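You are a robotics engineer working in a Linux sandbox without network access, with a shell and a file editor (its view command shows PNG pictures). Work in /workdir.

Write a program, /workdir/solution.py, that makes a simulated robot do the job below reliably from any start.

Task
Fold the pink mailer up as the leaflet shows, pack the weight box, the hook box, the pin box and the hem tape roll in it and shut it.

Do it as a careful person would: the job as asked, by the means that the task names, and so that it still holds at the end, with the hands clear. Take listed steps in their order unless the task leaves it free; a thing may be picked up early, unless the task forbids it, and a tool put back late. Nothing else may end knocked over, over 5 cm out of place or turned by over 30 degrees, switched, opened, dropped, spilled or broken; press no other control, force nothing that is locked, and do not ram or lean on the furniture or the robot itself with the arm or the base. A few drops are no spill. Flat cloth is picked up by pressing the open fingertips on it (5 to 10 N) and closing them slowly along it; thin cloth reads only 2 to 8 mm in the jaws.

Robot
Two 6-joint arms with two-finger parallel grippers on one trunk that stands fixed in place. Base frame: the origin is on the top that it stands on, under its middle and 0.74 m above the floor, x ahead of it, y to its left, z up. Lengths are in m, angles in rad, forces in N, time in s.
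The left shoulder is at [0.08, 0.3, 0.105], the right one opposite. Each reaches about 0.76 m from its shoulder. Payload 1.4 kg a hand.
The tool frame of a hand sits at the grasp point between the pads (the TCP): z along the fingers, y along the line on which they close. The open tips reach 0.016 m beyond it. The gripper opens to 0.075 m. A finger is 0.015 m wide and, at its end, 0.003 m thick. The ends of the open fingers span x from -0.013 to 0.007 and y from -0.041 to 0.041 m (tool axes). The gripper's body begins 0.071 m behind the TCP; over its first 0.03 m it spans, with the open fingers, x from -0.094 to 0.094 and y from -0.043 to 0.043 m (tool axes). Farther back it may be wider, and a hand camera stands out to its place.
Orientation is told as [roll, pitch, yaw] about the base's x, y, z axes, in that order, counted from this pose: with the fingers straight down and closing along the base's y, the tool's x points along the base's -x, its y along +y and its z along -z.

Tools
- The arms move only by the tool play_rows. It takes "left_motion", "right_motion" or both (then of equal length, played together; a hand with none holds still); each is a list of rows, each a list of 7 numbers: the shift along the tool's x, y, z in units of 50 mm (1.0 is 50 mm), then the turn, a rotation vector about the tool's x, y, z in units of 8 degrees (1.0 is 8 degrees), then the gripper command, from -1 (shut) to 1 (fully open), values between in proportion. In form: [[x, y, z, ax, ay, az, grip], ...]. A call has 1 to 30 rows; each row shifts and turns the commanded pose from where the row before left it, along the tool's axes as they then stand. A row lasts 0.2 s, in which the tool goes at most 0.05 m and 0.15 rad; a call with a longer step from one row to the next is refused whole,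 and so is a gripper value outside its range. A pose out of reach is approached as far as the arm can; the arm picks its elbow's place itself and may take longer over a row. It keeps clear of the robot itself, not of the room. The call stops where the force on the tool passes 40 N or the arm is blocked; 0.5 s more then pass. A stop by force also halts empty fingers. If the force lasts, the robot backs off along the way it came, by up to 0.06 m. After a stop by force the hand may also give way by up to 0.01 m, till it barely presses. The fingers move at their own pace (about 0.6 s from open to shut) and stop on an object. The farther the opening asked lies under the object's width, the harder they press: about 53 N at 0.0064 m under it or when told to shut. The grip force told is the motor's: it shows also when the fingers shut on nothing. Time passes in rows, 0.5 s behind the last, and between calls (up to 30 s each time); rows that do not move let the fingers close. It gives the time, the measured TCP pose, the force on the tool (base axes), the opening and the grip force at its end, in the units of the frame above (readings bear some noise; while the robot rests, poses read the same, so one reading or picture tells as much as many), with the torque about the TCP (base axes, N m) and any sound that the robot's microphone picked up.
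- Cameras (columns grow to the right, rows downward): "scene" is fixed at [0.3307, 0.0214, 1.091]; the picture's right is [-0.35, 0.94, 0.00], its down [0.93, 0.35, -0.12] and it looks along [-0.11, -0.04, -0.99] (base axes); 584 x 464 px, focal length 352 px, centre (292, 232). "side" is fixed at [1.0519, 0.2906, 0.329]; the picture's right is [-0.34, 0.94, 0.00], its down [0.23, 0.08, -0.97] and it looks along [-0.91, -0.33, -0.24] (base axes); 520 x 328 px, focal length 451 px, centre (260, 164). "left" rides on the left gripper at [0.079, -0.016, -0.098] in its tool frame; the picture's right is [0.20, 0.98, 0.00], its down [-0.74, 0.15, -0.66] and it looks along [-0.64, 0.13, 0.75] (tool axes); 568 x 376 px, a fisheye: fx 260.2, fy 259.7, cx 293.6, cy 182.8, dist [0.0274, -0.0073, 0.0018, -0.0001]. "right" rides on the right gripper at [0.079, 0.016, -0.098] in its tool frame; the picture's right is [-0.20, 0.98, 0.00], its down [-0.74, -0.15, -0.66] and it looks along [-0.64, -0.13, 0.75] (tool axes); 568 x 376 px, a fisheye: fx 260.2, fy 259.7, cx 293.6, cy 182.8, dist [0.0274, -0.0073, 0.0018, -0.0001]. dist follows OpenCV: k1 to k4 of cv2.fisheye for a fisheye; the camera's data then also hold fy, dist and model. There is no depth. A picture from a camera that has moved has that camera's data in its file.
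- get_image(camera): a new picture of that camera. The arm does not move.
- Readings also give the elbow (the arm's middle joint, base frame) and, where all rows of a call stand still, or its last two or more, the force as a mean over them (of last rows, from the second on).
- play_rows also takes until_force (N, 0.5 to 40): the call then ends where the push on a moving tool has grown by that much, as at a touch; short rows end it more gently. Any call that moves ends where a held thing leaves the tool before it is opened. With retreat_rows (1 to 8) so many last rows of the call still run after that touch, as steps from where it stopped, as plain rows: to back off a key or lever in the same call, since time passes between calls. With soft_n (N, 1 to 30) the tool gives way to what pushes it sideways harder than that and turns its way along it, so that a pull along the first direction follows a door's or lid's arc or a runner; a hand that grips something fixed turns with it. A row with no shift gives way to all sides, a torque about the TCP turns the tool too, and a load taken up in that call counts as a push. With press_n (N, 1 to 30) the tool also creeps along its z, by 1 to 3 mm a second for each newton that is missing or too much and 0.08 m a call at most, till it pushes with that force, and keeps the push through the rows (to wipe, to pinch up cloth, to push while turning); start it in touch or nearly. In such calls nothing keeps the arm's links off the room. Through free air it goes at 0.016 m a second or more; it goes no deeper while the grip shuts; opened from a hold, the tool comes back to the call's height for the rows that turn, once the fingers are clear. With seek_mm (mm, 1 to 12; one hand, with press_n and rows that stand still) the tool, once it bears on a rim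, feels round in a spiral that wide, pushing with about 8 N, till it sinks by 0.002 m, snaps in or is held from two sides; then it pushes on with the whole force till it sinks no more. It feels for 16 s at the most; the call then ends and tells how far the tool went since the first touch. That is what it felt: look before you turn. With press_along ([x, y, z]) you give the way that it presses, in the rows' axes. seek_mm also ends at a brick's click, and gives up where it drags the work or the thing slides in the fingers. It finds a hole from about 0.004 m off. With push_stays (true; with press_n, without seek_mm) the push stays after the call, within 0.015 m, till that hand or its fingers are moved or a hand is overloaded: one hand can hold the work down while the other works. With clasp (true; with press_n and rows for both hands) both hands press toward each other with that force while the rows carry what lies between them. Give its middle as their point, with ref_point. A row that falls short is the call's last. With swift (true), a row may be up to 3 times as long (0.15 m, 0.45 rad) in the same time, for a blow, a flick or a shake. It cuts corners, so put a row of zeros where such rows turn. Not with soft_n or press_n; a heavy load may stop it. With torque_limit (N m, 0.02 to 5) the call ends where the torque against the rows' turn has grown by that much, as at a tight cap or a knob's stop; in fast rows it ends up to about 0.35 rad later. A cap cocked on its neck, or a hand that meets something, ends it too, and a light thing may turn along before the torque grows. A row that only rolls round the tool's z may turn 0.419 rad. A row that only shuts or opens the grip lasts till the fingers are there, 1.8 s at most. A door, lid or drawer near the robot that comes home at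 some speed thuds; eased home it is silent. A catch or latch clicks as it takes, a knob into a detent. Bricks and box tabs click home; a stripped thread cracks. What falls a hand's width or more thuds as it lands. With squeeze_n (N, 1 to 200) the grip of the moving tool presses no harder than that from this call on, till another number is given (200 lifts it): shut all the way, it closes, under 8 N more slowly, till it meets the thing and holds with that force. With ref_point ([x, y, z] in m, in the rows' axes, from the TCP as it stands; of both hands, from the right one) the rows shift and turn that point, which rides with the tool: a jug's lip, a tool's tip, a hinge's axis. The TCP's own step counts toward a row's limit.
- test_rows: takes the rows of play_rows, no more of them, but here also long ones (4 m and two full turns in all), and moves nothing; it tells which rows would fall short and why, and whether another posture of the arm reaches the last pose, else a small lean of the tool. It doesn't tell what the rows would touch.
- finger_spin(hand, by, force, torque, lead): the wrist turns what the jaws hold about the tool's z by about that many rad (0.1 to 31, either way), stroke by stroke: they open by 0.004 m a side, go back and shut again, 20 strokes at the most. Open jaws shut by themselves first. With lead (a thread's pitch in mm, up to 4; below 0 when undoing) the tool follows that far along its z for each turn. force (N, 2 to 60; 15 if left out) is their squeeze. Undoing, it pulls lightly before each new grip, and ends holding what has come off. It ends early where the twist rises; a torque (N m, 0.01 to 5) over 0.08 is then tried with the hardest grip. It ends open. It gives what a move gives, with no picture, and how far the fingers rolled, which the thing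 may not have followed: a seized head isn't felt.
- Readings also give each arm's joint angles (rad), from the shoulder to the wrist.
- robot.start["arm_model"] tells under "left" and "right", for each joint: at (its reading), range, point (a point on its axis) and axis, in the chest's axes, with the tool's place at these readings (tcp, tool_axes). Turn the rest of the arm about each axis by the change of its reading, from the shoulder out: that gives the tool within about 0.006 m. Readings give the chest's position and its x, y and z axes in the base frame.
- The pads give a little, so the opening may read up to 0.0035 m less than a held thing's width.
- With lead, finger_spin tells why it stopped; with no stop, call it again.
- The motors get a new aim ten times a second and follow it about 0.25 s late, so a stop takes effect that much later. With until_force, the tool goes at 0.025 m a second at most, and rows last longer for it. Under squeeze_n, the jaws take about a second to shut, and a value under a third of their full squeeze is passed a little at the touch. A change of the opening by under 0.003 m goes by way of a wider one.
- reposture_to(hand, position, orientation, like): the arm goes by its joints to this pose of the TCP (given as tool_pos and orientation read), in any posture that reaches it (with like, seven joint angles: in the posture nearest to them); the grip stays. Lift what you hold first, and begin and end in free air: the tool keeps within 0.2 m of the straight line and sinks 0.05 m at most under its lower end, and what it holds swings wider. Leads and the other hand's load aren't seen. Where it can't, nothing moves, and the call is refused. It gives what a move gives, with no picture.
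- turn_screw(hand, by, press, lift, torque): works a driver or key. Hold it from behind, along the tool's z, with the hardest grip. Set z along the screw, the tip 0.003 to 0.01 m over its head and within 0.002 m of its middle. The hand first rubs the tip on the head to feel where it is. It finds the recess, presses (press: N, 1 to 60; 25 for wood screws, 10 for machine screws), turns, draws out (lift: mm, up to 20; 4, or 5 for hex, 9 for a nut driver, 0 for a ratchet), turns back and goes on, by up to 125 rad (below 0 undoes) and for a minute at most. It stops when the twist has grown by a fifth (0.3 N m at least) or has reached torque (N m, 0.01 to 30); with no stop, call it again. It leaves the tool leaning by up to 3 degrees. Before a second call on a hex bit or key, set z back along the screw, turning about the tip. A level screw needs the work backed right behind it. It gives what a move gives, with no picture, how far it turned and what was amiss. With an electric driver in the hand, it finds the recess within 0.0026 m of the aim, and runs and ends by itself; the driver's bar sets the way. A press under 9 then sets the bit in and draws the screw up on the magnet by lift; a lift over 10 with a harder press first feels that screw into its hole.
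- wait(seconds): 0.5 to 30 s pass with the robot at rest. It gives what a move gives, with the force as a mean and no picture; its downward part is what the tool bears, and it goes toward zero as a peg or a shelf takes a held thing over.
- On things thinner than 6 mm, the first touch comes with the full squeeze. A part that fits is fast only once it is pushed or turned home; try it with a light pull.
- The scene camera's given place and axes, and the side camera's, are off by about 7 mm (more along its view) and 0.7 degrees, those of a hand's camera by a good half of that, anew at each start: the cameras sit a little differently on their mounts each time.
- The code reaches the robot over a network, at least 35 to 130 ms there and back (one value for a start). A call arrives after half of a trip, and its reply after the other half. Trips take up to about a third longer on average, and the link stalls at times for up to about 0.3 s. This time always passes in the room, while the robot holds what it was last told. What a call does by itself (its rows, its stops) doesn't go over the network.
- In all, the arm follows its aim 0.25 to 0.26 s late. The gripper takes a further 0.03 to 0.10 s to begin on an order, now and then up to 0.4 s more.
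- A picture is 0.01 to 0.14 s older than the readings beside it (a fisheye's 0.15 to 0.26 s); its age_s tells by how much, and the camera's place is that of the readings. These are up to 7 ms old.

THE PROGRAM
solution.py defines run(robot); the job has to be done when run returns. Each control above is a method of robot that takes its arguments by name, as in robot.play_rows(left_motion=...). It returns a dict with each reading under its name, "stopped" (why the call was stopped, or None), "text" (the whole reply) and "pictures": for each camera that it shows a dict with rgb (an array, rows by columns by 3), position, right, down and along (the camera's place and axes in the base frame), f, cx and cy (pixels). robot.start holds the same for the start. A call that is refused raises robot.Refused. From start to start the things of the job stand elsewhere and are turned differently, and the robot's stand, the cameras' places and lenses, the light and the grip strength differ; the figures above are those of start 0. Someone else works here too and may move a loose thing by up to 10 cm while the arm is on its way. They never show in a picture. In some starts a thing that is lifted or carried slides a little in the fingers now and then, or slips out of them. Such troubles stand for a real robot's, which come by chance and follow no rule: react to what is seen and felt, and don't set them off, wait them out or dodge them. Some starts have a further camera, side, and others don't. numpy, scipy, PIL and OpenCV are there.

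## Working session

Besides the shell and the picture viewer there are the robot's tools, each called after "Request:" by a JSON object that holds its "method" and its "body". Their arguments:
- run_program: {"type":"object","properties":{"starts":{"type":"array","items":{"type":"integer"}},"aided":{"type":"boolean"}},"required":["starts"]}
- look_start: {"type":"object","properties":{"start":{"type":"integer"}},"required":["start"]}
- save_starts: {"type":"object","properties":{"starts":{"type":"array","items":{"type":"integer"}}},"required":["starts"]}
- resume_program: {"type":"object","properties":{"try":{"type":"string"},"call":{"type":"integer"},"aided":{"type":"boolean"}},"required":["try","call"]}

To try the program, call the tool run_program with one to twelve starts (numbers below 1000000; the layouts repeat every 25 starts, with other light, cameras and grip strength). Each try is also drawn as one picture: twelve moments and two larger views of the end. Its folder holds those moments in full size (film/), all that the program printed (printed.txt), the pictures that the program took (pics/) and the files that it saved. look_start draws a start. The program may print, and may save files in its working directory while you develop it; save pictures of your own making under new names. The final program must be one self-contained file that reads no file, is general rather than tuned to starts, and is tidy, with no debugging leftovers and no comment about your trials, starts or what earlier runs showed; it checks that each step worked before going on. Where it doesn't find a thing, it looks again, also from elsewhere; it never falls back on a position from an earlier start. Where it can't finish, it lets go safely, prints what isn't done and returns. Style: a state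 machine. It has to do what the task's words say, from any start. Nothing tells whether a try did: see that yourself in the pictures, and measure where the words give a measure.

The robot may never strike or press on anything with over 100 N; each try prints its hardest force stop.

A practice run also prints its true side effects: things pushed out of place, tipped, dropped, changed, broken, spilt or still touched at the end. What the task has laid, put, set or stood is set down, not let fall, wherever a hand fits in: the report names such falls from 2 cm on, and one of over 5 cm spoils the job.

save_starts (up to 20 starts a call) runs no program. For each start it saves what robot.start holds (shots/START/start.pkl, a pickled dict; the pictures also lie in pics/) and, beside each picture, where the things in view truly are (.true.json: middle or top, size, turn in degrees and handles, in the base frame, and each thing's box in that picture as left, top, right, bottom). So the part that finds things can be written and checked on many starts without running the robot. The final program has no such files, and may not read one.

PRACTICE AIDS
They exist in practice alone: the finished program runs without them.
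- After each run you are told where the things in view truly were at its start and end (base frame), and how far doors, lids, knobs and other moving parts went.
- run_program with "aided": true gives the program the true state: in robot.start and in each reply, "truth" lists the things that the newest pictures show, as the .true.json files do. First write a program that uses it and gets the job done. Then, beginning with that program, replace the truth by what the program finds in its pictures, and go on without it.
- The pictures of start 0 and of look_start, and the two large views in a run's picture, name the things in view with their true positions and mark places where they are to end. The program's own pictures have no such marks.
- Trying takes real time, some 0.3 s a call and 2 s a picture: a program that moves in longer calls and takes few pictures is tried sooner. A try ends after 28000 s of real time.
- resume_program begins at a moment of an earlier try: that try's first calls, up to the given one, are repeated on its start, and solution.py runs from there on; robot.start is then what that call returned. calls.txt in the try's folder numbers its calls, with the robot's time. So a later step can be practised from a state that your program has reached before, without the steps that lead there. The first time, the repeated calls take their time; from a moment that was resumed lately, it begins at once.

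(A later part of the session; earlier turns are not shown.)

```bash
cd /workdir/src; sed -n 1,400p g_job.py
```

```text
# ---------------------------------------------------------------- the job

WATCH_POSE = {side: Frame(lean(60 * m, 40, -100 * m), (340, -290 * m, 200)) for side, m in MIRROR.items()}
REGRIP = 60.0
DWELL = 8.0


class Job:
    def __init__(self, robot):
        self.rig = Rig(robot)
        self.eyes = Eyes(self.rig)
        self.mailer = self.edge = self.tray = self.hold = None
        self.outcomes, self.fixed = [], {}
        self.notions, self.packed, self.locked = {}, [], []
        self.last_held, self.stations = None, {}
        self.surveyed = self.swept = False

    @property
    def shape(self):
        return self.mailer.moved(Frame())

    @property
    def room(self):
        return [(self.edge, vec(-2000, 0, -100), vec(2000, 2000, 0)), self.tray] + FEET

    def angle(self, crease):
        return self.mailer.angles[crease]

    def go(self, side, pose, gap=0.0):
        self.eyes.inform_arm(side)
        self.rig.travel(side, pose, gap, self.room + self.mailer.blocks())

    def park(self, side):
        if np.linalg.norm(self.rig.told[side].pose.p - WATCH_POSE[side].p) > 5:
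            self.go(side, WATCH_POSE[side], self.rig.told[side].gap)

    def withdraw(self, side, distance=40.0):
        told = self.rig.told[side]
        self.rig.move(side, [Aim(told.pose, told.gap), Aim(backed(side, told.pose, distance), told.gap, 20)])

    def stroke(self, stages, alike=False):
        """The way through the stages from where the mailer lies, clear of the other arm as it stands."""
        stroke = Stroke(self.rig, stages, self.mailer.frame, self.room, self.rig.balls(OTHER[stages[0].side]), alike)
        print('   stroke', stroke.side, round(stroke.cost), stroke.note)  #DEV
        return stroke

    def refer(self, side, aims, panel='floor'):
        """Look with a hand's camera, and return its aims carried along to where a panel is now seen."""
        before = self.mailer.panel_frames()[panel]
        self.look(side)
        change = self.mailer.panel_frames()[panel] @ before.inverse()
        if max(np.linalg.norm(change(aim.pose.p) - aim.pose.p) for aim in aims) > 30:
            raise Trouble('the mailer has moved')
        return [aim.moved(change) for aim in aims]

    def enter(self, side, aims, panel='floor'):
        """Bring a hand to the first aim of a stroke; returns the aims as the hand's camera corrects them from there."""
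        self.go(side, aims[0].pose, aims[0].gap)
        return self.refer(side, aims, panel)

    def press(self, side, aims):
        """Set the shut fingertips down at the first of some aims and bear on the card; returns the corrected aims."""
        _, *aims = self.enter(side, [Aim(Frame(p=EZ * 21) @ aims[0].pose, 0)] + aims)
        down = Frame(p=-EZ * 8) @ aims[0].pose
        self.rig.move(side, [Aim(down, 0, SLOW), Aim(down, 0, SLOW, aims[0].push[2] * EZ)])
        return aims

    # ---- looking

    def viewpoints(self, side, count=6):
        """Hand poses, as unlike each other as may be, from which the camera sees much of the blank."""
        random, rim = self.rig.random, card_rims(self.mailer)
        axes = ANY_AXES[random.integers(len(ANY_AXES), size=2500)]
        places = random.uniform((140, -200, 80), (400, 200, 180), (len(axes), 3))
        joints, room = solve_joints(side, axes, places)
        joints = joints[room > 0.25]
        things, robot = self.rig.clearance(side, joints, FULL_GAP, self.room, self.rig.balls(OTHER[side]))
        joints = joints[(things > 55) & (robot > 65)]
        showing = np.array([self.eyes.showing(side, tool_frame(side, q), rim) for q in joints])
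        joints = joints[showing > np.percentile(showing, 60)] * vec(2, 1, 1, 1, 1, 0.7)
        chosen = [self.rig.joints(side) * vec(2, 1, 1, 1, 1, 0.7)]
        for _ in range(count):
            chosen.append(joints[np.linalg.norm(joints[:, None] - chosen, axis=2).min(1).argmax()])
        return [tool_frame(side, q / vec(2, 1, 1, 1, 1, 0.7)) for q in sorted(chosen[1:], key=lambda q: q[5])]

    def survey(self):
        """Find the blank, learn from it how the cameras and joints err, and then find the table's edge and the tray."""
        scenes, views = [self.eyes.take('scene')], []
        found = self.eyes.search(scenes[0], Mailer(Frame(p=EX * 250)), range(0, 360, 8), 550)
        self.mailer = self.eyes.fit(scenes, [found], np.r_[12, 12, 5, [0] * len(CREASES)])
        self.edge = find_edge(scenes, self.mailer.frame)
        self.tray = Frame(), vec(-800, -800, 0), vec(800, 800, 26)
        for side in SIDES:
            for number, pose in enumerate(self.viewpoints(side)):
                self.rig.travel(side, pose, FULL_GAP, self.room, 40)
                self.rig.rest()
                views.append(self.eyes.take(side))
                if side == 'left' and number % 2:
                    scenes.append(self.eyes.take('scene'))
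            self.rig.travel(side, WATCH_POSE[side], FULL_GAP, self.room, 40)
        scenes.append(self.eyes.take('scene'))
        if self.eyes.moved(scenes[0], scenes[-1], self.mailer):
            raise Trouble('the blank has moved')
        self.mailer = self.eyes.calibrate(scenes[:1] + views, self.mailer)
        for scene in scenes[1:]:
            scene.place = scenes[0].place
        self.edge = find_edge(scenes, self.mailer.frame)
        self.survey_tray(scenes)
        self.surveyed = True

    def survey_tray(self, scenes):
        self.tray = find_tray(scenes), -np.r_[TRAY_SIZE, 200] / 2, np.r_[TRAY_SIZE, 52] / 2
        for name in NOTIONS.keys() - self.packed:
            self.spot(name, scenes, self.tray[0].p, 150)

    def expect(self, angles):
        """Note a fold that is about to be made; it may come off wholly, in part or not at all."""
        self.outcomes = [{name: share * angle + (1 - share) * self.angle(name) for name, angle in angles.items()} for share in (1, 0.5, 0)]

    def look(self, *hands, shift=8.0, loose=()):
        """Bring what is known of the mailer up to date, with the scene camera and those of both hands or of one.

        `loose` creases may have sprung back.
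        """
        known, outcomes, self.outcomes = self.mailer.folded(self.fixed), self.outcomes or [{}], []
        guesses = [known.folded(angles) for angles in outcomes]
        doubts = [20 if name in outcomes[0] or name in loose else 1.2 if name in self.fixed else 5 if abs(known.angles[name]) > 10 else 3
                  for name in CREASES]
        contents = [np.r_[known.frame(vec(x, y, 14)), 22] for x in range(-66, 67, 22) for y in (-32, 0, 32) if self.packed]
        pictures = [self.eyes.take('scene', contents)] + [self.eyes.take(side) for side in hands or SIDES]
        self.mailer = self.eyes.track(pictures, guesses, np.r_[shift, shift, shift / 2.5, doubts])
        for picture in pictures[1:]:
            self.eyes.inform_arm(picture.camera, self.eyes.stray(picture))

    def inside(self, point):
        """Whether a point lies over the box's floor."""
        return (np.abs(self.mailer.frame.local(point)[:2]) < (HALF_LENGTH, HALF_WIDTH)).all()

    def standing(self, point):
        """The point dropped onto what is under it."""
        on_tray = (np.abs(self.tray[0].local(point)[:2]) < self.tray[2][:2]).all()
        return np.r_[point[:2], TRAY_FLOOR if on_tray else CARD if self.inside(point) else 0]

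    def spot(self, name, pictures, near, reach):
        """Note where a thing stands, if the pictures show it within reach of a point."""
        frame = NOTIONS[name].find(pictures, self.standing(near), reach)
        if frame is not None and self.standing(frame.p)[2] != frame.p[2]:
            frame = NOTIONS[name].find(pictures, self.standing(frame.p), 20)
        if frame is not None:
            self.notions[name] = frame
        return frame is not None

    def hunt(self, name, side):
        """Look for a thing with a hand's camera and with the scene's, from one place after another."""
        tray, box = self.tray[0].p, self.mailer.frame.p
        for place in [self.last_held] * (self.last_held is not None) + [tray, (tray + box) / 2, box]:
            away = place - BASE[side]
            heading, reach = np.degrees(np.arctan2(away[1], away[0])), np.clip(np.linalg.norm(away) - 110, 220, 370)
            self.go(side, Frame(lean(heading, 12, heading + 180), BASE[side] + unit(away) * reach + EZ * 175), FULL_GAP)
            if self.spot(name, [self.eyes.take(side)], place, 170) or self.spot(name, [self.eyes.take('scene')], place, 330):
                return
        raise Trouble(f'the {name} is not to be seen')

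    # ---- where to work

    def crowding(self, centres, yaw, packing=False):
        """How badly the mailer would fit at each centre: clear of the tray and the robot, and safe on the table.

        For `packing`, a hand needs room over the tray, and a lane between the lid and its arm's foot.
        """
        turned, shape = Frame.flat(0, 0, yaw), self.shape
        points = turned(shape.rim_points()) + centres[:, None]
        raised = points[:, points[0, :, 2] > 6]
        robot = np.minimum(np.linalg.norm(raised[..., :2], axis=-1).min(1) - POST_RADIUS, block_gaps(raised, 0, FEET))
        tray = block_gaps(points * [1, 1, not packing], 35 * packing, [self.tray])
        inside = np.min([self.edge.local(centres + turned(point))[:, 1] - least
                         for point, least in ((vec(0, -20, 0), 36), (shape.balance(), 32), (vec(0, HALF_WIDTH, 0), 4))], 0)
        lane = np.linalg.norm((centres + turned(vec(-137, 110, 0)) - BASE['left']), axis=1) if packing else np.inf
        handle = np.linalg.norm(centres + turned(vec(0, -HALF_WIDTH, 0)), axis=1)
        return (shortfall(robot, 28, 3) + shortfall(tray, 14, 2.5 + 2 * packing) + shortfall(inside, 0, 2) + shortfall(lane, 410, 14)
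                + shortfall(handle, 145, 5))

    def station(self, usual, tasks, packing=False):
        """The place, near the usual one, where the hands have most room; and the strokes of the first task there.

        A task is the worker's stages, whether it takes the same choice in each, and the holder's stages.
        """
        here = self.mailer.frame
        grid = np.mgrid[-100:101:20, -160:161:20, 0:1].reshape(3, -1).T + vec(*usual[:2], 0)
        yaws = usual[2] + np.arange(-60, 61, 15)
        places = np.vstack([[*here.p[:2], usual[2] + wrap(here.yaw - usual[2])]] + [grid + EZ * yaw for yaw in yaws])
        priors = np.hstack([self.crowding(here.p[None], here.yaw, packing) / 2] + [self.crowding(grid, yaw, packing) for yaw in yaws])
        priors[1:] += 8 + (((places[1:] - usual) / vec(35, 45, 15)) ** 2).sum(1)
        hopes, best = priors.copy(), (np.inf,)
        for tried in range(160):
            k = hopes.argmin()
            if best[0] < hopes[k] + 12 * len(tasks) + 4 * max(0, tried - 50):
                break
            frame, strokes = Frame.flat(*places[k]) if k else here, []
            try:
                for stages, alike, holding in tasks:
                    strokes.append(Stroke(self.rig, stages, frame, self.room, None, alike))
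                    if holding and priors[k] + strokes[-1].cost < best[0]:
                        strokes.append(Stroke(self.rig, holding, frame, self.room, strokes[-1].balls(), True))
                cost = sum(stroke.cost for stroke in strokes)
            except Trouble:
                cost = np.inf
            best = min(best, (priors[k] + cost, frame, strokes), key=lambda choice: choice[0])
            near = np.maximum(0, 1 - np.linalg.norm((places - places[k]) / vec(55, 55, 30), axis=1))
            hopes = np.maximum(hopes, priors + min(cost, 0.7 * best[0], 150) * near)
            hopes[k] = np.inf
        if best[0] > 500:
            raise Trouble('there is no room for the hands')
        print('   station', tried, round(best[0]), best[1].p[:2], round(best[1].yaw % 360), [round(s.cost) for s in best[2]])  #DEV
        return best[1], *best[2][:2]

    def way_to(self, goal):
        """Places through which the mailer can slide and turn to a goal."""
        start = self.mailer.frame
        if goal is start:
            return [start]
        sweep = (goal.yaw - start.yaw + 120) % 360 - 120
        count = int(max(abs(sweep) / 15, np.linalg.norm(goal.p - start.p) / 40)) + 2
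        yaws = start.yaw + np.linspace(0, sweep, count)[1:-1]
        grid = np.mgrid[-140:141:10, -140:141:10, 0:1].reshape(3, -1).T + goal.p
        grid = grid[self.edge.local(grid)[:, 1] > 34]
        costs = [self.crowding(grid, yaw) + ((grid - goal.p) ** 2).sum(1) / 120 ** 2 for yaw in yaws]
        chain, _ = cheapest_chain([start.p[None]] + [grid] * len(yaws) + [goal.p[None]], [np.zeros(1), *costs, np.zeros(1)], 1 / 25)
        print('   way', round(_))  #DEV
        return [start] + [Frame.flat(*grid[k, :2], yaw) for k, yaw in zip(chain[1:], yaws)] + [goal]

    # ---- holding and carrying

    def take_hold(self, side, grip):
        """Pinch a panel and bring it to the grip's slope."""
        pose = grip.found(self.mailer)
        _, aim = self.enter(side, [Aim(backed(side, pose, 48), grip.wide), Aim(pose, grip.wide, 12)], grip.panel)
        pose = at_tip(pose.R, aim.pose(TIP))
        self.rig.move(side, [Aim(pose, grip.wide, 12)] + [Aim(pose, gap) for gap in (grip.wide - 15, 20, 10, 0, 0)], loose=True)
        self.hold = (side, grip)
        if 'ear' not in grip.panel:
            self.rig.move(side, [Aim(self.mailer.frame @ grip.pose, 0, 6)], loose=True)
        if self.rig.gap(side) < 1:
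            raise Trouble(f'the fingers missed the {grip.panel}')
        if 'ear' not in grip.panel:
            self.mailer = self.mailer.folded(grip.angles)
        self.look(shift=12)

    def carry(self, frames):
        side = self.hold[0]
        held = self.mailer.frame.inverse() @ self.rig.told[side].pose
        raised = [Aim(Frame(p=EZ * 2) @ frame @ held, 0, 18) for frame in frames]
        self.rig.move(side, raised + [Aim(frames[-1] @ held, 0)])
        self.mailer = self.mailer.moved(frames[-1])

    def let_go(self):
        if self.hold:
            (side, grip), self.hold = self.hold, None
            pose = self.rig.told[side].pose
            self.rig.move(side, [Aim(pose, 0)] + [Aim(pose, 40)] * 3 + [Aim(backed(side, pose, 50), 40, 20)])
            self.look(loose=[grip.panel, 'lid'] if 'tuck' in grip.panel else [grip.panel] * (grip.panel not in self.fixed))

    def legs(self, grips, frames, last_side, others):
        """Holds and the stretches of the way that they carry, with few changes of grip.

        The last hold may be asked to be a given hand's, and to keep clear of the other arm's postures.
        """
        holds = [(side, grip) for side in SIDES for grip in grips]
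        stages = [gripping(side, grips, self.shape) for side in SIDES]
        costs = [np.hstack([stage.rate(self.rig, frame, self.room)[1] for stage in stages]) for frame in frames]
        ahead = np.hstack([stage.rate(self.rig, frames[-1], self.room, others)[1] + (0 if last_side in (stage.side, None) else np.inf)
                           for stage in stages])
        choices = []
        for cost in costs[::-1]:
            best = (ahead + cost).argmin()
            changed = REGRIP + ahead[best] + cost[best]
            choices.insert(0, (best, changed < ahead))
            ahead = cost + np.minimum(changed, ahead)
        now, legs = holds.index(self.hold) if self.hold in holds else None, []
        for frame, (best, change) in zip(frames, choices):
            if legs:
                legs[-1][1].append(frame)
            if now is None or change[now]:
                now = best
            if not legs or legs[-1][0] != holds[now]:
                legs.append((holds[now], [frame]))
        print('   legs', np.round(ahead.min()), [(s, describe(g.pose.R), g.pose(TIP).round().tolist(), len(f)) for (s, g), f in legs])  #DEV
        return legs

    def bring(self, grips, goal, last_side=None, others=None):
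        """Slide and turn the mailer to a goal, and keep hold of it."""
        for hold, stretch in self.legs(grips, self.way_to(goal), last_side, others):
            if hold != self.hold:
                self.let_go()
                self.park(OTHER[hold[0]])
                self.take_hold(*hold)
            if len(stretch) > 1:
                self.park(OTHER[hold[0]])
                self.carry(stretch)
                self.look(shift=15)

    # ---- the folds

    def drag_to_edge(self):
        """Slide the blank till the front wall juts out over the table's edge."""
        here, base = self.edge.local(self.mailer.frame.p), self.edge.local(BASE['right'])
        goal = self.edge(vec(max(here[0], base[0] + 207), HALF_WIDTH + 8, 0))
        for _ in range(4):
            frame = self.mailer.frame
            shift = frame.local(goal)
            if np.linalg.norm(shift) < 9:
                return
            points = BALANCE + unit(shift) * 60 + EZ * CARD + np.outer((0, 1), shift)
            push = unit(shift) * 10 * FRICTION - EZ * 7
            first, last = self.press('left', self.stroke([pressing('left', point, self.shape.blocks(), push) for point in points]).aims)
            way, gone = frame.R @ unit(shift), 0.0
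            while (goal - self.mailer.frame.p) @ way > 4 and self.mailer.frame.local(first.pose(TIP) + way * gone)[1] > -58:
                stride = min(40, 1.3 * (goal - self.mailer.frame.p) @ way + 3)
                gone += stride
                R = between(first.pose, last.pose, min(1, gone / np.linalg.norm(shift))).R
                self.rig.move('left', [Aim(self.rig.told['left'].pose, 0, push=first.push),
                                       Aim(at_tip(R, first.pose(TIP) + way * gone - EZ * 8), 0, 6, first.push)])
                self.mailer = self.mailer.moved(Frame(p=way * 0.75 * stride) @ self.mailer.frame)
                self.look('right', shift=12)
            self.rig.move('left', [Aim(self.rig.told['left'].pose, 0, push=-EZ * 3)])
            self.withdraw('left', 30)
            self.look()
        raise Trouble('the blank does not slide to the edge')

    def fold_wall(self, wall):
        """The left hand pins the floor while the right hand pushes the wall over, then presses it down to set it."""
        stages, holding = wall_stages(self.shape, wall)
        self.park('right')
        work = Stroke(self.rig, stages, self.mailer.frame, self.room)
        hold = Stroke(self.rig, [holding], self.mailer.frame, self.room, work.balls(slice(4, -3)))
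        print('   press', round(hold.cost), hold.note)  #DEV
        self.press('left', hold.aims)
        aims = self.enter('right', self.stroke(stages).aims)
        self.expect({wall: 70, 'lid': -28} if wall == 'back wall' else {wall: 90, 'left front ear': -35, 'right front ear': -35})
        self.run('right', aims[1:-3])
        self.rig.rest(DWELL)
        self.run('right', aims[-3:])
        self.withdraw('left', 70)
        self.look()

    def raise_front_wall(self):
        self.drag_to_edge()
        self.fold_wall('front wall')

    def raise_back_wall(self):
        stages, holding = wall_stages(self.shape, 'back wall')
        goal, *_ = self.station(vec(215, -75, 230), [(stages, False, [holding])])
        self.bring(FRONT_GRIPS + STEEP_GRIPS, goal)
        self.let_go()
        self.fold_wall('back wall')

    def fold_ear(self, ear, usual):
        side = ear.split()[0]
        goal, work, _ = self.station(usual, [(ear_stages(self.shape, ear), False, [gripping(OTHER[side], FRONT_GRIPS, self.shape)])])
        self.bring(FRONT_GRIPS, goal, OTHER[side], work.balls())
        aims = self.enter(side, self.stroke(ear_stages(self.shape, ear)).aims, PANELS[ear].parent)
        self.expect({ear: 88})
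        self.run(side, aims[1:-2])
        self.rig.rest(2.5)
        self.run(side, aims[-2:])
        self.look(loose=[PANELS[ear].parent])

    def hold_for_flap(self, side, usual):
        """Hold the box by its far end where a side flap can be rolled in.

        Returns what gives the holder's aim as it rolls the box, and as it lets the back wall yield to the flap's top.
        """
        holder = OTHER[side]
        first = holder not in self.locked
        grips = EAR_GRIPS[holder] if first else END_GRIPS[holder]
        straight = self.shape.folded({'back wall': 91})
        holds = [finding(holder, grips, state, -EZ * PIN) for state in (straight, straight.moved(rolled(side, 10)))]
        goal, work, hold = self.station(usual, [(flap_stages(straight, side, flap_stops(straight, side)), False, holds)])
        if first and goal is not self.mailer.frame:
            self.bring(FRONT_GRIPS, goal)
            goal = self.mailer.frame
        self.bring([grips[hold.chain[0]]] if first else grips, goal, holder, work.balls())
        mailer, panel = self.mailer, self.hold[1].panel
        held = mailer.panel_frames()[panel].inverse() @ self.rig.told[holder].pose

        def holding(roll=0, yielding=False):
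            state = mailer.folded({'back wall': 89 if yielding else 91}).moved(mailer.frame @ rolled(side, roll))
            return Aim(state.panel_frames()[panel] @ held, 0, STEADY, -EZ * (3 if yielding else PIN))

        return holding

    def fold_flap(self, side, usual):
        """Roll a side flap in, going on from as far as it has come."""
        holder, holding, parts = OTHER[side], self.hold_for_flap(side, usual), flap_parts(side)
        self.rig.move(holder, [holding()])
        self.mailer = self.mailer.folded({'back wall': 88.5})
        stops = flap_stops(self.shape, side)
        aims = self.enter(side, self.stroke(flap_stages(self.shape, side, stops)).aims)
```

```bash
cd /workdir/src; sed -n 401,800p g_job.py
```

```text
        for stop in stops:
            self.outcomes = [dict(zip(parts, angles)) for angles in FLAP_MISHAPS]
            self.together({side: aims.pop(0), holder: holding(stop[0], stop[2] > 80)})
            if stop == RAISING[-1]:
                self.outcomes = [dict(zip(parts, stop[1:4])), dict(zip(parts, (8, 90, 8)))]
                self.mailer = self.mailer.folded({ear: max(88, self.angle(ear)) for ear in end_parts(side)[3:]})
                aims = self.refer(side, aims)
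        self.seat_tabs(side)
        if self.rig.clicks:
            self.locked.append(side)
            self.fixed.update({**dict.fromkeys(end_parts(side), 89.6), 'front wall': 86.5, 'back wall': 88.5})
            self.outcomes, self.rig.clicks = [], 0
        self.look(shift=12)

    def seat_tabs(self, side):
        """With the fingers astride a rolled wall, squeeze it upright, then draw its tabs into their slots.

        The grip for that must be light enough to slide down the outer wall.
        """
        told = self.rig.told[side]
        self.rig.move(side, [Aim(told.pose, gap, SLOW, -EZ) for gap in (*np.arange(told.gap - 8, 8, -5), 6, 6, 6)], loose=True)
        if self.rig.gap(side) > 12.5:
            raise Trouble('the wall does not close up between the fingers')
        high = Frame(p=EZ * (28 - self.rig.pose(side)(TIP)[2])) @ self.rig.pose(side)
        for squeeze in (10, 7, 11, 5):
            if not self.rig.clicks:
                self.rig.move(side, [Aim(self.rig.pose(side), 16)] * 3 + [Aim(high, 16, 6)], loose=True)
                self.rig.move(side, [Aim(high, 0)] * 6, loose=True, squeeze_n=squeeze)
            if not self.rig.clicks:
                low = Frame(p=-EZ * 8) @ self.rig.pose(side)
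                self.rig.move(side, [Aim(low, 0, SLOW, -EZ * force) for force in (6, 12, 16, 16)], loose=True)
        self.rig.move(side, [Aim(self.rig.pose(side), gap) for gap in (0, 22, 22, 22)], loose=True, squeeze_n=200)
        self.withdraw(side, 85)

    def together(self, aims):
        self.rig.play(self.rig.paired_rows(aims), True)

    def run(self, side, aims):
        self.rig.move(side, aims)

    # ---- packing

    def obstacles(self, name):
        """The card and the loose things other than one."""
        return self.mailer.blocks() + [NOTIONS[other].block(place) for other, place in self.notions.items() if other != name]

    def choose_grip(self, name, side, place):
        """How cramped it is at best to pick a thing up and set it at a place; and the turn of its frame and the grip for that."""
        notion, others, blocks = NOTIONS[name], self.rig.balls(OTHER[side]), self.obstacles(name)
        grips, bare = notion.grips(), [block for block in self.room if block is not self.tray]
        placing = sum(stage.rate(self.rig, Frame(), self.room, others)[1] for stage in placing_stages(side, notion, place, blocks))
        turns = [Frame.flat(0, 0, yaw) for yaw in range(0, 360, 20 if notion.round else 180)]
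        picking = [hand_stage(side, [self.notions[name] @ turned @ grip for grip in grips], blocks, notion.wide)
                   .rate(self.rig, Frame(), bare, others)[1] for turned in turns]
        costs = np.array(picking) + placing + [(grip.R[2, 0] * 4) ** 2 for grip in grips]
        turned, grip = np.unravel_index(costs.argmin(), costs.shape)
        print('   grip', name, costs.min().round(), describe(self.notions[name].R @ turns[turned].R @ grips[grip].R))  #DEV
        return costs.min(), turns[turned], grips[grip]

    def halfway(self, name, side):
        """A free place on the table, in easy reach, at which a thing can be gripped anew."""
        here, base = self.notions[name], BASE[side]
        swings = [about(EZ, degrees) for degrees in range(-40, 41, 10)]
        places = [Frame(R @ here.R, base + R @ unit((here.p - base) * [1, 1, 0]) * reach) for R in swings for reach in range(240, 400, 25)]
        centres = np.array([place.p for place in places])
        gaps = np.minimum(block_gaps(centres[:, None] * [1, 1, 0] + np.outer((15, 60, 120), EZ), 0, self.obstacles(name) + self.room[1:]),
                          self.edge.local(centres)[:, 1])
        return places[(np.minimum(gaps, 90) - np.linalg.norm(centres - here.p, axis=1) / 20).argmax()]

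    def approach(self, name, side, place):
        """Bring the open hand over a thing, going after it if it has moved; returns the grip and the pose for it."""
        for _ in range(3):
            cost, turned, grip = self.choose_grip(name, side, place)
            if cost > 400:
                raise Trouble(f'the {name} is out of reach')
            expected = self.notions.pop(name) @ turned
            self.go(side, backed(side, expected @ grip, 60), NOTIONS[name].wide)
            if not self.spot(name, [self.eyes.take(side)], expected.p, 120):
                raise Trouble(f'the {name} is no longer where it was')
            off = expected.inverse() @ self.notions[name]
            swing = 0 if NOTIONS[name].round else wrap(2 * off.yaw) / 2
            print('   seen', off.p, round(swing), round(NOTIONS[name].score, 2))  #DEV
            if np.linalg.norm(off.p) < 15 and abs(swing) < 15:
                return grip, expected @ Frame(about(EZ, swing), off.p) @ grip
        raise Trouble(f'the hand does not get over the {name}')

    def pick_up(self, name, side, pose):
        notion = NOTIONS[name]
        self.rig.move(side, [Aim(backed(side, pose, 30), notion.wide), Aim(pose, notion.wide, 8)] + [Aim(pose, notion.shut)] * 4)
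        self.last_held = self.notions.pop(name).p
        if abs(self.rig.gap(side) - notion.width) > 5:
            raise Trouble(f'the fingers missed the {name}')

    def carrying_way(self, name, side, pose, grip, place):
        """Aims that carry a thing, low and slowly, from where it is gripped to above a place."""
        notion, lifted = NOTIONS[name], reachable(side, pose.R, pose(TIP) + EZ * 36)
        blocks = self.obstacles(name) + self.mailer.halo(WINGS + ('lid', 'tuck flap'), 14)
        stages = carrying_stages(side, lifted, OVER @ place @ grip, grip.local(notion.outline()), notion.width, blocks)
        way = Stroke(self.rig, stages, Frame(), self.room, self.rig.balls(OTHER[side]), steadiness=3)
        print('   carry', round(way.cost), [round(aim.pose(TIP)[2]) for aim in way.aims])  #DEV
        return [Aim(aim.pose, notion.shut, 15) for aim in way.aims]

    def lower(self, name, side, grip, place):
        """Lower a thing that hangs above a place in the mailer's frame, and make sure that it is still in the fingers."""
        notion = NOTIONS[name]
        self.look(side)
        down = self.mailer.frame @ place @ grip
        if np.linalg.norm((OVER @ down).p - self.rig.told[side].pose.p) > 25:
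            self.go(side, OVER @ down, notion.shut)
        self.run(side, [Aim(OVER @ down, notion.shut), Aim(Frame(p=EZ * 10) @ down, notion.shut, 12), Aim(down, notion.shut, SLOW)])
        if abs(self.rig.gap(side) - notion.width) > 5:
            raise Slipped(f'the {name} has left the fingers')

    def transfer(self, name, side, place):
        """Pick a thing up and set it down at a place in the mailer's frame; if the way is barred, put it back."""
        notion = NOTIONS[name]
        grip, pose = self.approach(name, side, self.mailer.frame @ place)
        way = self.carrying_way(name, side, pose, grip, self.mailer.frame @ place)
        self.pick_up(name, side, pose)
        try:
            self.run(side, way)
            self.lower(name, side, grip, place)
        except Trouble as trouble:
            here = self.rig.pose(side)
            self.last_held = here(TIP) * [1, 1, 0]
            if not isinstance(trouble, Slipped) and abs(self.rig.gap(side) - notion.width) < 5:
                nearest = np.argmin([np.linalg.norm((aim.pose.p - here.p)[:2]) for aim in way])
                self.run(side, way[nearest::-1] + [Aim(pose, notion.shut, SLOW)])
                self.last_held = pose(TIP) * [1, 1, 0]
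            raise
        down = self.rig.told[side].pose
        self.rig.move(side, [Aim(down, notion.width + 6)] * 3 + [Aim(OVER @ down, notion.width + 6, 14)])
        self.notions[name], self.last_held = self.mailer.frame @ place, None

    def pack(self, name, side='left'):
        self.let_go()
        self.park(OTHER[side])
        if name not in self.notions:
            self.hunt(name, side)
        if not self.inside(self.notions[name].p):
            if self.choose_grip(name, side, self.mailer.frame @ NOTIONS[name].place)[0] > 150:
                self.transfer(name, side, self.mailer.frame.inverse() @ self.halfway(name, side))
            self.transfer(name, side, NOTIONS[name].place)
            self.spot(name, [self.eyes.take(side)], self.notions[name].p, 130)
        if not self.inside(self.notions[name].p):
            raise Trouble(f'the {name} has not stayed in the box')
        del self.notions[name]
        self.packed.append(name)

    def make_room(self, side='left'):
        self.run(side, self.enter(side, self.stroke(sweep_stages(side, self.shape), True).aims))
        self.swept = True
        self.look()

    # ---- shutting

    def move_box(self, purpose, usual, tasks):
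        """Slide the folded box to where the tasks can be done, unless they can where it stands."""
        goal, *_ = self.station(usual, tasks, purpose == 'packing')
        if goal is not self.mailer.frame:
            side = self.hold[0] if self.hold else 'left'
            self.bring(END_GRIPS[side], goal)
        self.let_go()
        self.stations[purpose] = goal

    def stands_for(self, purpose):
        """Whether the box is still about where it was to be set for a purpose."""
        if purpose not in self.stations:
            return False
        off = self.stations[purpose].inverse() @ self.mailer.frame
        return np.linalg.norm(off.p) < 55 and abs(off.yaw) < 22

    def move_to_pack(self):
        with suppress(Trouble):
            self.survey_tray([self.eyes.take('scene')])
        tasks = [(placing_stages('left', notion, notion.place, self.shape.blocks()), True, None) for notion in NOTIONS.values()]
        self.move_box('packing', vec(255, -20, 240), tasks + [(sweep_stages('left', self.shape), True, None)])

    def move_to_finish(self):
        """Set the box where the lid's remaining folds can be made; it creeps toward its front with each wing."""
        open_wings = [side for side in SIDES if self.angle(f'{side} lid wing') < 50]
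        later = self.shape.folded(dict.fromkeys(WINGS, 88)).moved(Frame(p=-EY * 6 * len(open_wings)))
        tasks = [shut_stages(later.folded(CREASED), 'right')] + [self.tuck_holding(OTHER[side]) for side in open_wings]
        if self.angle('tuck flap') < 35:
            tasks.append(tuck_stages(later, 'right'))
        self.move_box('shutting', vec(275, 0, 270), [(stages, True, None) for stages in tasks])

    def handier(self, stages_of):
        """The hand that has more room for a stroke on the lid; if neither has enough, the box is set elsewhere first."""
        self.let_go()
        costs = dict.fromkeys(SIDES, np.inf)
        for side, handicap in zip(SIDES, (200, 0)):
            with suppress(Trouble):
                costs[side] = handicap + Stroke(self.rig, stages_of(self.shape, side), self.mailer.frame, self.room, None, True).cost
        print('   handier', {side: np.round(cost).item() for side, cost in costs.items()})  #DEV
        if min(costs.values()) < 1200:
            return min(costs, key=costs.get)
        self.move_to_finish()
        return 'right'

    def tuck_holding(self, side):
        return [finding(side, TUCK_GRIPS[side], self.shape), gripping(side, TUCK_GRIPS[side], self.shape)]

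    def fold_wing(self, side):
        holder = OTHER[side]
        self.let_go()
        self.park(side)
        shape = self.shape.folded(TUCK_GRIPS[holder][0].angles)
        work = Stroke(self.rig, wing_stages(shape, side), self.mailer.frame, self.room)
        hold = Stroke(self.rig, self.tuck_holding(holder), self.mailer.frame, self.room, work.balls(), True)
        print('   hold', round(hold.cost), hold.note)  #DEV
        self.take_hold(holder, TUCK_GRIPS[holder][hold.chain[0]])
        self.rig.move(holder, [Aim(self.rig.told[holder].pose, 0, push=-EZ * 7)])
        self.look()
        held, push = self.rig.pose(holder), self.rig.push_for(holder, self.rig.lag(holder)) - EZ * 7
        wing = f'{side} lid wing'
        angles = wing_angles(self.angle(wing))
        _, *aims = self.enter(side, self.stroke(wing_stages(self.shape, side)).aims, 'lid')
        for number, angle in enumerate(angles):
            aim = aims.pop(0)
            self.expect({wing: angle})
            self.rig.follow([{side: aim, holder: Aim(held, 0, push=push - aim.push / 2)}], holder, 4)
            if number % 2 and number < len(angles) - 1:
                aims = self.refer(side, aims, 'lid')
        self.rig.rest(4)
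        for aim in aims:
            self.together({side: aim, holder: Aim(held, 0, push=push)})
        self.outcomes = [{wing: angle} for angle in (88, 44, 0)]
        self.look()

    def crease_tuck(self):
        side = self.handier(tuck_stages)
        self.park(OTHER[side])
        aims = self.stroke(tuck_stages(self.shape, side), True).aims
        first = self.shape.folded(dict(zip(('lid', 'tuck flap'), TUCK_STOPS[0]))).moved(self.mailer.frame)
        shift = (self.mailer.panel_frames()['tuck flap'] @ first.panel_frames()['tuck flap'].inverse())(aims[0].pose(TIP))
        pose = at_tip(aims[0].pose.R, shift)
        before = self.mailer.frame
        _, pinch = self.enter(side, [Aim(backed(side, pose, 48), 40), Aim(pose, 40, 12)], 'tuck flap')
        pose, aims = at_tip(pose.R, pinch.pose(TIP)), [aim.moved(self.mailer.frame @ before.inverse()) for aim in aims]
        self.rig.move(side, [Aim(pose, 40, 12)] + [Aim(pose, gap) for gap in (20, 10, 0, 0)])
        if self.rig.gap(side) < 1:
            raise Trouble('the fingers missed the tuck flap')
        self.expect(CREASED)
        self.run(side, [Aim(aim.pose, 0, 8, aim.push) for aim in aims[:-1]])
        last = aims[-2].pose
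        self.rig.move(side, [Aim(last, 0)] + [Aim(last, 36)] * 3 + aims[-1:])
        self.look(shift=12)

    def shut(self):
        """One hand leads the tuck flap in and presses the lid home; the other keeps the box from sliding away."""
        side = self.handier(shut_stages)
        holder, count = OTHER[side], len(TUCKING) + len(HOMING)
        self.park(holder)
        work = self.stroke(shut_stages(self.shape, side), True)
        before, first = self.mailer.frame, work.aims[0]
        aims = self.enter(side, [Aim(reachable(side, first.pose.R, first.pose(TIP) + EZ * 24), first.gap)] + work.aims)
        self.run(side, aims[1:-count])
        self.mailer = self.mailer.folded(dict(zip(('lid', 'tuck flap'), LOWERING[-1])))
        self.look(loose=('lid', 'tuck flap'))
        aims = [aim.moved(self.mailer.frame @ before.inverse()) for aim in work.aims]
        hold = Stroke(self.rig, backstop_stages(self.shape, holder), self.mailer.frame, self.room, work.balls(slice(-count - 1, None)))
        print('   backstop', round(hold.cost), hold.note)  #DEV
        near, behind = self.enter(holder, hold.aims)
        self.run(holder, [Aim(behind.pose, 0, 6)])
        self.expect({'lid': 91, 'tuck flap': 88})
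        stages = [{side: Aim(aim.pose, aim.gap, 5, aim.push), holder: Aim(behind.pose, 0, 5, -aim.push * [0.7, 0.7, 0])}
                  for aim in aims[-count:]]
        self.rig.follow(stages[:-2])
        for stage in stages[-2:]:
            self.together(stage)
        self.rig.rest(DWELL)
        self.together({side: Aim(Frame(p=EZ * 30) @ aims[-1].pose, aims[-1].gap), holder: near})
        self.look()

    def clear_hands(self):
        """Let go of whatever is held, draw both hands back and bring them to where they watch."""
        self.hold = None
        for side in SIDES:
            told = self.rig.told[side]
            if np.linalg.norm(told.pose.p - WATCH_POSE[side].p) > 40:
                self.rig.move(side, [Aim(told.pose, told.gap)] + [Aim(told.pose, min(FULL_GAP, self.rig.gap(side) + 24))] * 3,
                              loose=True, squeeze_n=200)
                self.withdraw(side, 50)
        self.look(shift=20, loose=('front wall', 'back wall', 'lid'))
        for side in SIDES:
            self.park(side)
        self.look()

    def recover(self):
        """Clear the hands, trying anew if an arm is held up on its way."""
        for _ in range(3 * (self.tray is not None)):
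            with suppress(Trouble):
                return self.clear_hands()


# ---------------------------------------------------------------- the state machine

class State:
    """A step of the job: how to do it, how to tell that it is done, and the earlier steps that must still hold."""

    def __init__(self, name, act, done, needs=()):
        self.name, self.act, self.done, self.needs = name, act, done, needs
        self.tries = 0


def states_of(job):
    def folded(crease, least):
        return lambda: job.angle(crease) >= least

    def ear(side, wall, usual):
        name = f'{side} {wall} ear'
        return State(f'fold in the {name}', lambda: job.fold_ear(name, usual), lambda: side in job.locked or job.angle(name) >= 62)

    def flap(side, usual):
        return State(f'roll in the {side} wall', lambda: job.fold_flap(side, usual), lambda: side in job.locked,
                     [f'fold in the {end} {wall} ear' for end in SIDES for wall in ('front', 'back')])

    def packing(name):
        return State(f'pack the {name}', lambda: job.pack(name), lambda: name in job.packed, ['set the box near the tray'])

    def wing(side):
        name = f'{side} lid wing'
        return State(f'fold the {name}', lambda: job.fold_wing(side),
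                     lambda: job.angle(name) >= (70 if job.angle('tuck flap') < 35 else 50), ['set the box between the arms'])

    return [
        State('survey the table', job.survey, lambda: job.surveyed),
        State('fold up the front wall', job.raise_front_wall, folded('front wall', 72)),
        State('fold up the back wall', job.raise_back_wall, folded('back wall', 52)),
        ear('right', 'front', vec(240, -55, 275)), ear('right', 'back', vec(230, -55, 270)),
        ear('left', 'front', vec(250, -75, 270)), ear('left', 'back', vec(250, -75, 270)),
        flap('left', vec(250, -85, 270)), flap('right', vec(230, 10, 285)),
        State('set the box near the tray', job.move_to_pack, lambda: job.stands_for('packing')),
        packing('weight box'), packing('hook box'),
        State('push the first two boxes back', job.make_room, lambda: job.swept),
        packing('pin box'), packing('hem tape roll'),
        State('set the box between the arms', job.move_to_finish, lambda: job.stands_for('shutting')),
        wing('right'), wing('left'),
        State('fold the tuck flap', job.crease_tuck, folded('tuck flap', 35)),
        State('shut the lid', job.shut, lambda: job.angle('lid') >= 84 and job.angle('tuck flap') >= 78,
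              ['fold the right lid wing', 'fold the left lid wing', 'fold the tuck flap']),
    ]


def work_through(job, states, most_tries=4):
    """Go from state to state; returns those that are not done."""
    numbers, number = {state.name: number for number, state in enumerate(states)}, 0
    while number < len(states):
        state = states[number]
        lapsed = [numbers[name] for name in state.needs if not states[numbers[name]].done()]
        if state.done():
            number += 1
        elif lapsed:
            number = min(lapsed)
        elif state.tries == most_tries:
            break
        else:
            state.tries += 1
            print(state.name)
            try:
                state.act()
            except Trouble as trouble:
                print(f'  {trouble}')
                job.recover()
    return states[number:]


def run(robot):
    job = Job(robot)
    try:
        undone = work_through(job, states_of(job))
    finally:
        job.recover()
    print('Not done: ' + '; '.join(state.name for state in undone) if undone else 'The mailer is packed and shut.')
```

```bash
cd /workdir/src; cat pv.py; cat /tmp/sh.py; cat dev_rig.py; cat dev_job.py; cat x4.py
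```

```text
"""pv.py RUN_START n n ...: pictures with the true mailer drawn on them."""
__name__='x'; exec(open('/workdir/src/tl.py').read())
def eyes_at(L,e):
    st,rig,m,t=state_of(e); rig.robot=Still(L[0]['r']); eyes=Eyes.__new__(Eyes); eyes.__dict__.update(st['eyes']); eyes.rig=rig
    if 'lenses' not in L[0]: L[0]['lenses']={s:Picture(s,L[0]['r']['pictures'][s]) for s in SIDES}
    eyes.lenses=L[0]['lenses']; return eyes,m,st
def picture_at(L,n):
    e=L[n]; eyes,m,st=eyes_at(L,e); (c,d),=e['r']['pictures'].items()
    return eyes.take(c,(),dict(d,rgb=cv2.imdecode(np.frombuffer(d['rgb'],'u1'),1))),m,eyes
if sys.argv[0].endswith('pv.py'):
    L=load(sys.argv[1]); ims=[]
    for n in sys.argv[2:]:
        p,m,_=picture_at(L,int(n)); ims.append(draw(p,m))
    sheet(ims,min(3,len(ims)))
import sys; sys.argv=['x']; exec(open('/workdir/src/tl.py').read())
for run,n,side in (('071_83',140,'right'),('071_91',69,'left')):
    L=load(run); e=L[n]; st,rig,m,t=state_of(e); T=rig.sent[side]; rows=e['kw'][side+'_motion']; P=[]
    for r in rows: r=np.array(r); T=T@Frame(turn(r[3:6]*np.radians(8)),r[:3]*50); P.append(T)
    got=rig.read(side); print(run,len(rows),[round(np.linalg.norm(p.p-got.p)) for p in P],got.p)
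    for p in P[:3] if n==140 else P[-4:]:
        q=joints_of(side,p); b=arm_balls(side,q,0); print('  ',q.round(2).tolist(),robot_gaps(b).round(),block_gaps(b[:,MOVING],RADII[MOVING],FEET).round(),p.p.round())


import pickle, builtins, time, base64, zlib, traceback
_out = open('out.txt', 'w')
def print(*a, **k):
    builtins.print(*a, **k, file=_out, flush=True)
np.set_printoptions(precision=1, suppress=True, linewidth=200)
LOG = []; LOOKS = []; STATE = None; STATES = []
SHORT = {n: ''.join(w[0] for w in n.split()) if n != 'lid' else 'lid' for n in CREASES}
def plain(o):
    """Objects as builtins, so that they pickle anywhere."""
    if isinstance(o,(Frame,Mailer,Aim)): return ('@',type(o).__name__,plain(o.__dict__))
    if isinstance(o,Grip): return ('@','Grip',all_grips().index(o))
    if isinstance(o,np.ndarray): return ('@','a',o.tolist())
    if isinstance(o,np.generic): return o.item()
    if isinstance(o,dict): return {k:plain(v) for k,v in o.items()}
    if isinstance(o,(list,tuple)): return type(o)(plain(v) for v in o)
    return o
def unplain(o):
    if isinstance(o,tuple) and o[:1]==('@',):
        if o[1]=='a': return np.array(o[2])
        if o[1]=='Grip': return all_grips()[o[2]]
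        x=object.__new__(globals()[o[1]]); x.__dict__.update(unplain(o[2])); return x
    if isinstance(o,dict): return {k:unplain(v) for k,v in o.items()}
    if isinstance(o,(list,tuple)): return type(o)(unplain(v) for v in o)
    return o
def all_grips(): return FRONT_GRIPS+STEEP_GRIPS+sum(EAR_GRIPS.values(),[])+sum(END_GRIPS.values(),[])+sum(TUCK_GRIPS.values(),[])
class Spy:
    """Wraps the robot: logs every call and keeps the newest truth."""
    def __init__(self, robot):
        self.robot, self.start, self.Refused = robot, robot.start, robot.Refused
        self.job = None; self.n = 0; self.angles = dict.fromkeys(CREASES, 0.0); self.things = {}; self.fresh = set(); self.last = robot.start; self.G=Frame(); self.number=0
        if STATE: self.__dict__.update(unplain(STATE['spy'])); self.start={**STATE['last'],**robot.start,'pictures':{c:dict(d,rgb=np.zeros(d['shape'])) for c,d in STATE['lens'].items()}}; self.last=self.start
        self.take(robot.start); LOG.append(dict(n=self.n, name='start', r=self.start))
    def take(self, r):
        for t in r.get('truth') or []:
            self.things[t['name']] = t
            if t['name'].startswith('pink') and 'now' in t: self.angles[t['name'][12:]] = t['now']; self.fresh.add(t['name'][12:])
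    def __getattr__(self, name):
        def call(**kw):
            r = getattr(self.robot, name)(**kw); self.n += 1
            if 'left_tool_pos' in r: self.last = r; self.fresh = set()
            self.take(r); slim={k:v for k,v in r.items() if k not in('truth','text')}
            if name=='get_image': slim['pictures']={c:dict(d,rgb=cv2.imencode('.png',np.asarray(d['rgb']),[cv2.IMWRITE_PNG_COMPRESSION,1])[1].tobytes()) for c,d in r['pictures'].items()}
            LOG.append(dict(n=self.n, name=name, kw=kw, r=slim, last={k:v for k,v in self.last.items() if k not in('truth','text','pictures')}, angles=dict(self.angles), fresh=set(self.fresh), state=self.state()))
            odd = [k + ': ' + str(r[k])[:150] for k in r if not (k.startswith(('left_', 'right_', 'chest')) or 'joints allow' in k or 'is in reach' in k or k in ('text', 't', 'truth', 'pictures', 'stopped', 'stops so far', 'arm_model', 'taken'))]
            if r.get('stopped') or odd: print('   !', self.n, r.get('stopped'), odd)
            return r
        return call
    def state(self):
        j=self.job; pick=lambda o,*skip:plain({k:v for k,v in o.__dict__.items() if k not in skip and not callable(v) or isinstance(v,Frame)})
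        return dict(job=pick(j,'rig','eyes'),rig=pick(j.rig,'robot','reply','random'),eyes=pick(j.eyes,'rig','lenses'),
            spy=plain(dict(n=self.n,G=self.G,number=self.number,angles=self.angles,things={k:v for k,v in self.things.items() if k in ('pink mailer','notions order tray') or k in NOTIONS})))
    def mailer(self):
        t = self.things['pink mailer']
        return Mailer(self.G@Frame.flat(t['centre'][0] * 1e3, t['centre'][1] * 1e3, t['yaw']), self.angles)
    def tell(self, tag='', only=None):
        t = self.things.get('pink mailer')
        if t: print(f'  [{self.n} t={self.last["t"]:.0f}] {tag}', [round(v * 1e3) for v in t['centre'][:2]], t['yaw'], 'tilt', t['tilt'], ' '.join(f'{SHORT[k]}={v:.0f}' for k, v in self.angles.items() if abs(v) > 1.5 and k in self.fresh and (only is None or k in only)))
def run(robot):
    global STATE
    if STATES:
        print(list(robot.start))
        if 'left_tool_pos' in robot.start: key=lambda S:sum(np.abs(np.subtract(S['last'][k],robot.start[k])).sum() for k in ('left_tool_pos','right_tool_pos'))
        else: key=lambda S:min(abs(S['lens'][c]['f']-d['f'])+abs(S['lens'][c]['cx']-d['cx']) for c,d in robot.start['pictures'].items())
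        STATE=min(STATES,key=key)
    spy = Spy(robot)
    try:
        main(spy)
    except Exception:
        print(traceback.format_exc()[-900:])
    finally:
        pickle.dump(LOG, open('log.pkl', 'wb')); pickle.dump(LOOKS, open('looks.pkl', 'wb'))


def describe(R):
    z = R[:, 2]
    return '%d>%d c%d' % (round(np.degrees(np.arccos(-z[2]))), np.degrees(np.arctan2(z[1], z[0])), np.degrees(np.arctan2(R[1, 0], R[0, 0])))
def dev_job(spy,truthful=True,slow=False):
    job=spy.job=Job(spy); rig,eyes=job.rig,job.eyes; fake=isinstance(spy.robot,globals().get('Fake',int))
    if STATE:
        for o,k in ((job,'job'),(rig,'rig'),(eyes,'eyes')): o.__dict__.update(unplain(STATE[k]))
        if job.tray[1][2]==0: job.tray[1][2]=-100
        if 'folding' in STATE['job']: rig.clicks=0
    shown=dict(spy.angles); real_track=getattr(eyes,'track',None); real_calibrate=eyes.calibrate; real_spot=job.spot
    true=lambda n:spy.G@Frame(about(EZ,spy.things[n]['yaw']),vec(*spy.things[n]['centre'][:2],spy.things[n].get('foot_top_z',[0])[0])*1e3)
    def track(pictures,expected,doubt,*a,**k):
        if fake: return expected[0]
        if 'pink mailer' not in spy.things: return real_track(pictures,expected,doubt,*a,**k)
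        truth=spy.mailer(); got=real_track(pictures,expected,doubt,*a,**k)
        LOOKS.append(plain(dict(n=spy.n,cameras=[p.camera for p in pictures],expected=expected,doubt=doubt,truth=truth,fresh=sorted(spy.fresh),got=got,number=spy.number,a=a,k=k)))
        changed=[n for n in spy.fresh if abs(spy.angles[n]-shown[n])>4]; shown.update({n:spy.angles[n] for n in changed})
        if truthful:
            if changed or slow: spy.tell('',None if slow else changed)
            return Mailer(truth.frame,{**expected[0].angles,**{n:truth.angles[n] for n in spy.fresh}})
        d=truth.frame.inverse()@got.frame; bad={SHORT[n]:round(got.angles[n]-truth.angles[n]) for n in spy.fresh if abs(got.angles[n]-truth.angles[n])>8}
        off=np.linalg.norm(d.p)>4.5 or abs(d.yaw)>2
        if changed or bad or off or slow: spy.tell((f'OFF {d.p[:2]} {d.yaw:.1f} ' if off else '')+(str(bad) if bad else ''),None if slow else changed)
        return got
    eyes.track=track
    if fake: eyes.stray=lambda p:np.zeros(3); eyes.moved=lambda *a:False
    def calibrate(pictures,blank):
        if not fake: blank=real_calibrate(pictures,blank)
        if 'pink mailer' in spy.things:
            if fake: return spy.mailer()
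            d=spy.mailer().frame; spy.G=blank.frame@d.inverse(); print('   gauge',blank.frame.p[:2]-d.p[:2],round(spy.G.yaw,1),'edges',min(n for n,_ in eyes.note[:-2]),max(e or 9 for _,e in eyes.note[:-2]),*[np.degrees(rig.bias[c]).round().astype(int).tolist() for c in SIDES])
        return blank
    eyes.calibrate=calibrate
    def spot(name,pictures,near,reach):
        if fake: job.notions[name]=moved.get(name) or true(name); NOTIONS[name].score=1; return True
        found=real_spot(name,pictures,near,reach)
        if name in spy.things:
            d=true(name).inverse()@job.notions[name] if found else None
            if not found or np.linalg.norm(d.p[:2])>4 or spy.things[name]['tilt']>3: print('    spot',spy.n,name,pictures[0].camera,found and d.p[:2],round(NOTIONS[name].score,2),'tilt',spy.things[name]['tilt'],job.mailer.frame.local(true(name).p).round())
        return found
    job.spot=spot; moved={}; real_transfer=job.transfer
    def transfer(name,*a): real_transfer(name,*a); moved[name]=job.notions[name]
    job.transfer=transfer
    if fake:
        globals()['find_tray']=lambda pictures:Frame.flat(*true('notions order tray').p[:2],spy.things['notions order tray']['yaw'])
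        spy.robot.job=job
        def follow(stages,*a,**k):
            for aims in stages: rig.play(rig.paired_rows(aims))
        rig.follow=follow
    R=lambda:job.mailer.frame.R.T
    def run(side,aims):
        for k,a in enumerate(aims):
            rig.move(side,[a]); spy.tell(f'{k} err {R()@(rig.pose(side)(TIP)-a.pose(TIP))} load {R()@rig.load(side)} |{np.linalg.norm(a.push):.1f}|')
    def together(aims):
        rig.play(rig.paired_rows(aims),True); side=next(iter(aims)); a=aims[side]
        spy.tell(f'err {R()@(rig.pose(side)(TIP)-a.pose(TIP))} load {R()@rig.load(side)} ff {R()@a.push} gap {a.gap:.0f}/{rig.gap(side):.1f}')
    rig.watch=lambda lags,extra: slow and spy.tell(' '.join(f'{s[0]} lag {R()@l} x {R()@extra[s]} ff {R()@(rig.told[s].push-extra[s])}' for s,l in lags.items()))
    if slow and not fake: job.together=together; job.run=run
    return job
def dev_states(spy,job,until=None,tries=3):
    states=states_of(job)
    for k,s in enumerate(states):
        def act(k=k,a=s.act,s=s):
            spy.number=k; print('   @',k,spy.n,round(spy.last['t']))
            if type(spy.robot).__name__=='Fake' and s.tries==1: spy.robot.keep(spy)
            try: a()
            except Trouble as e: print('   in',[x.name for x in traceback.extract_tb(e.__traceback__)][2:]); raise
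        s.act=act
        if k<spy.number and not any(s.name in t.needs for t in states[spy.number:]): s.done=lambda:True
    left=work_through(job,states[:until],tries); print('LEFT',[s.name for s in left][:1])
    if 'pink mailer' in spy.things and not type(spy.robot).__name__=='Fake':
        F=spy.mailer().frame; spy.fresh=set(CREASES); spy.tell('END'); print('    ',[(n[:4],F.local(spy.G(np.array(t['centre'])*1e3)).round().astype(int).tolist(),t['tilt']) for n,t in spy.things.items() if n in NOTIONS])
def main(spy):
    job=dev_job(spy,False); dev_states(spy,job,tries=3); job.recover()
```

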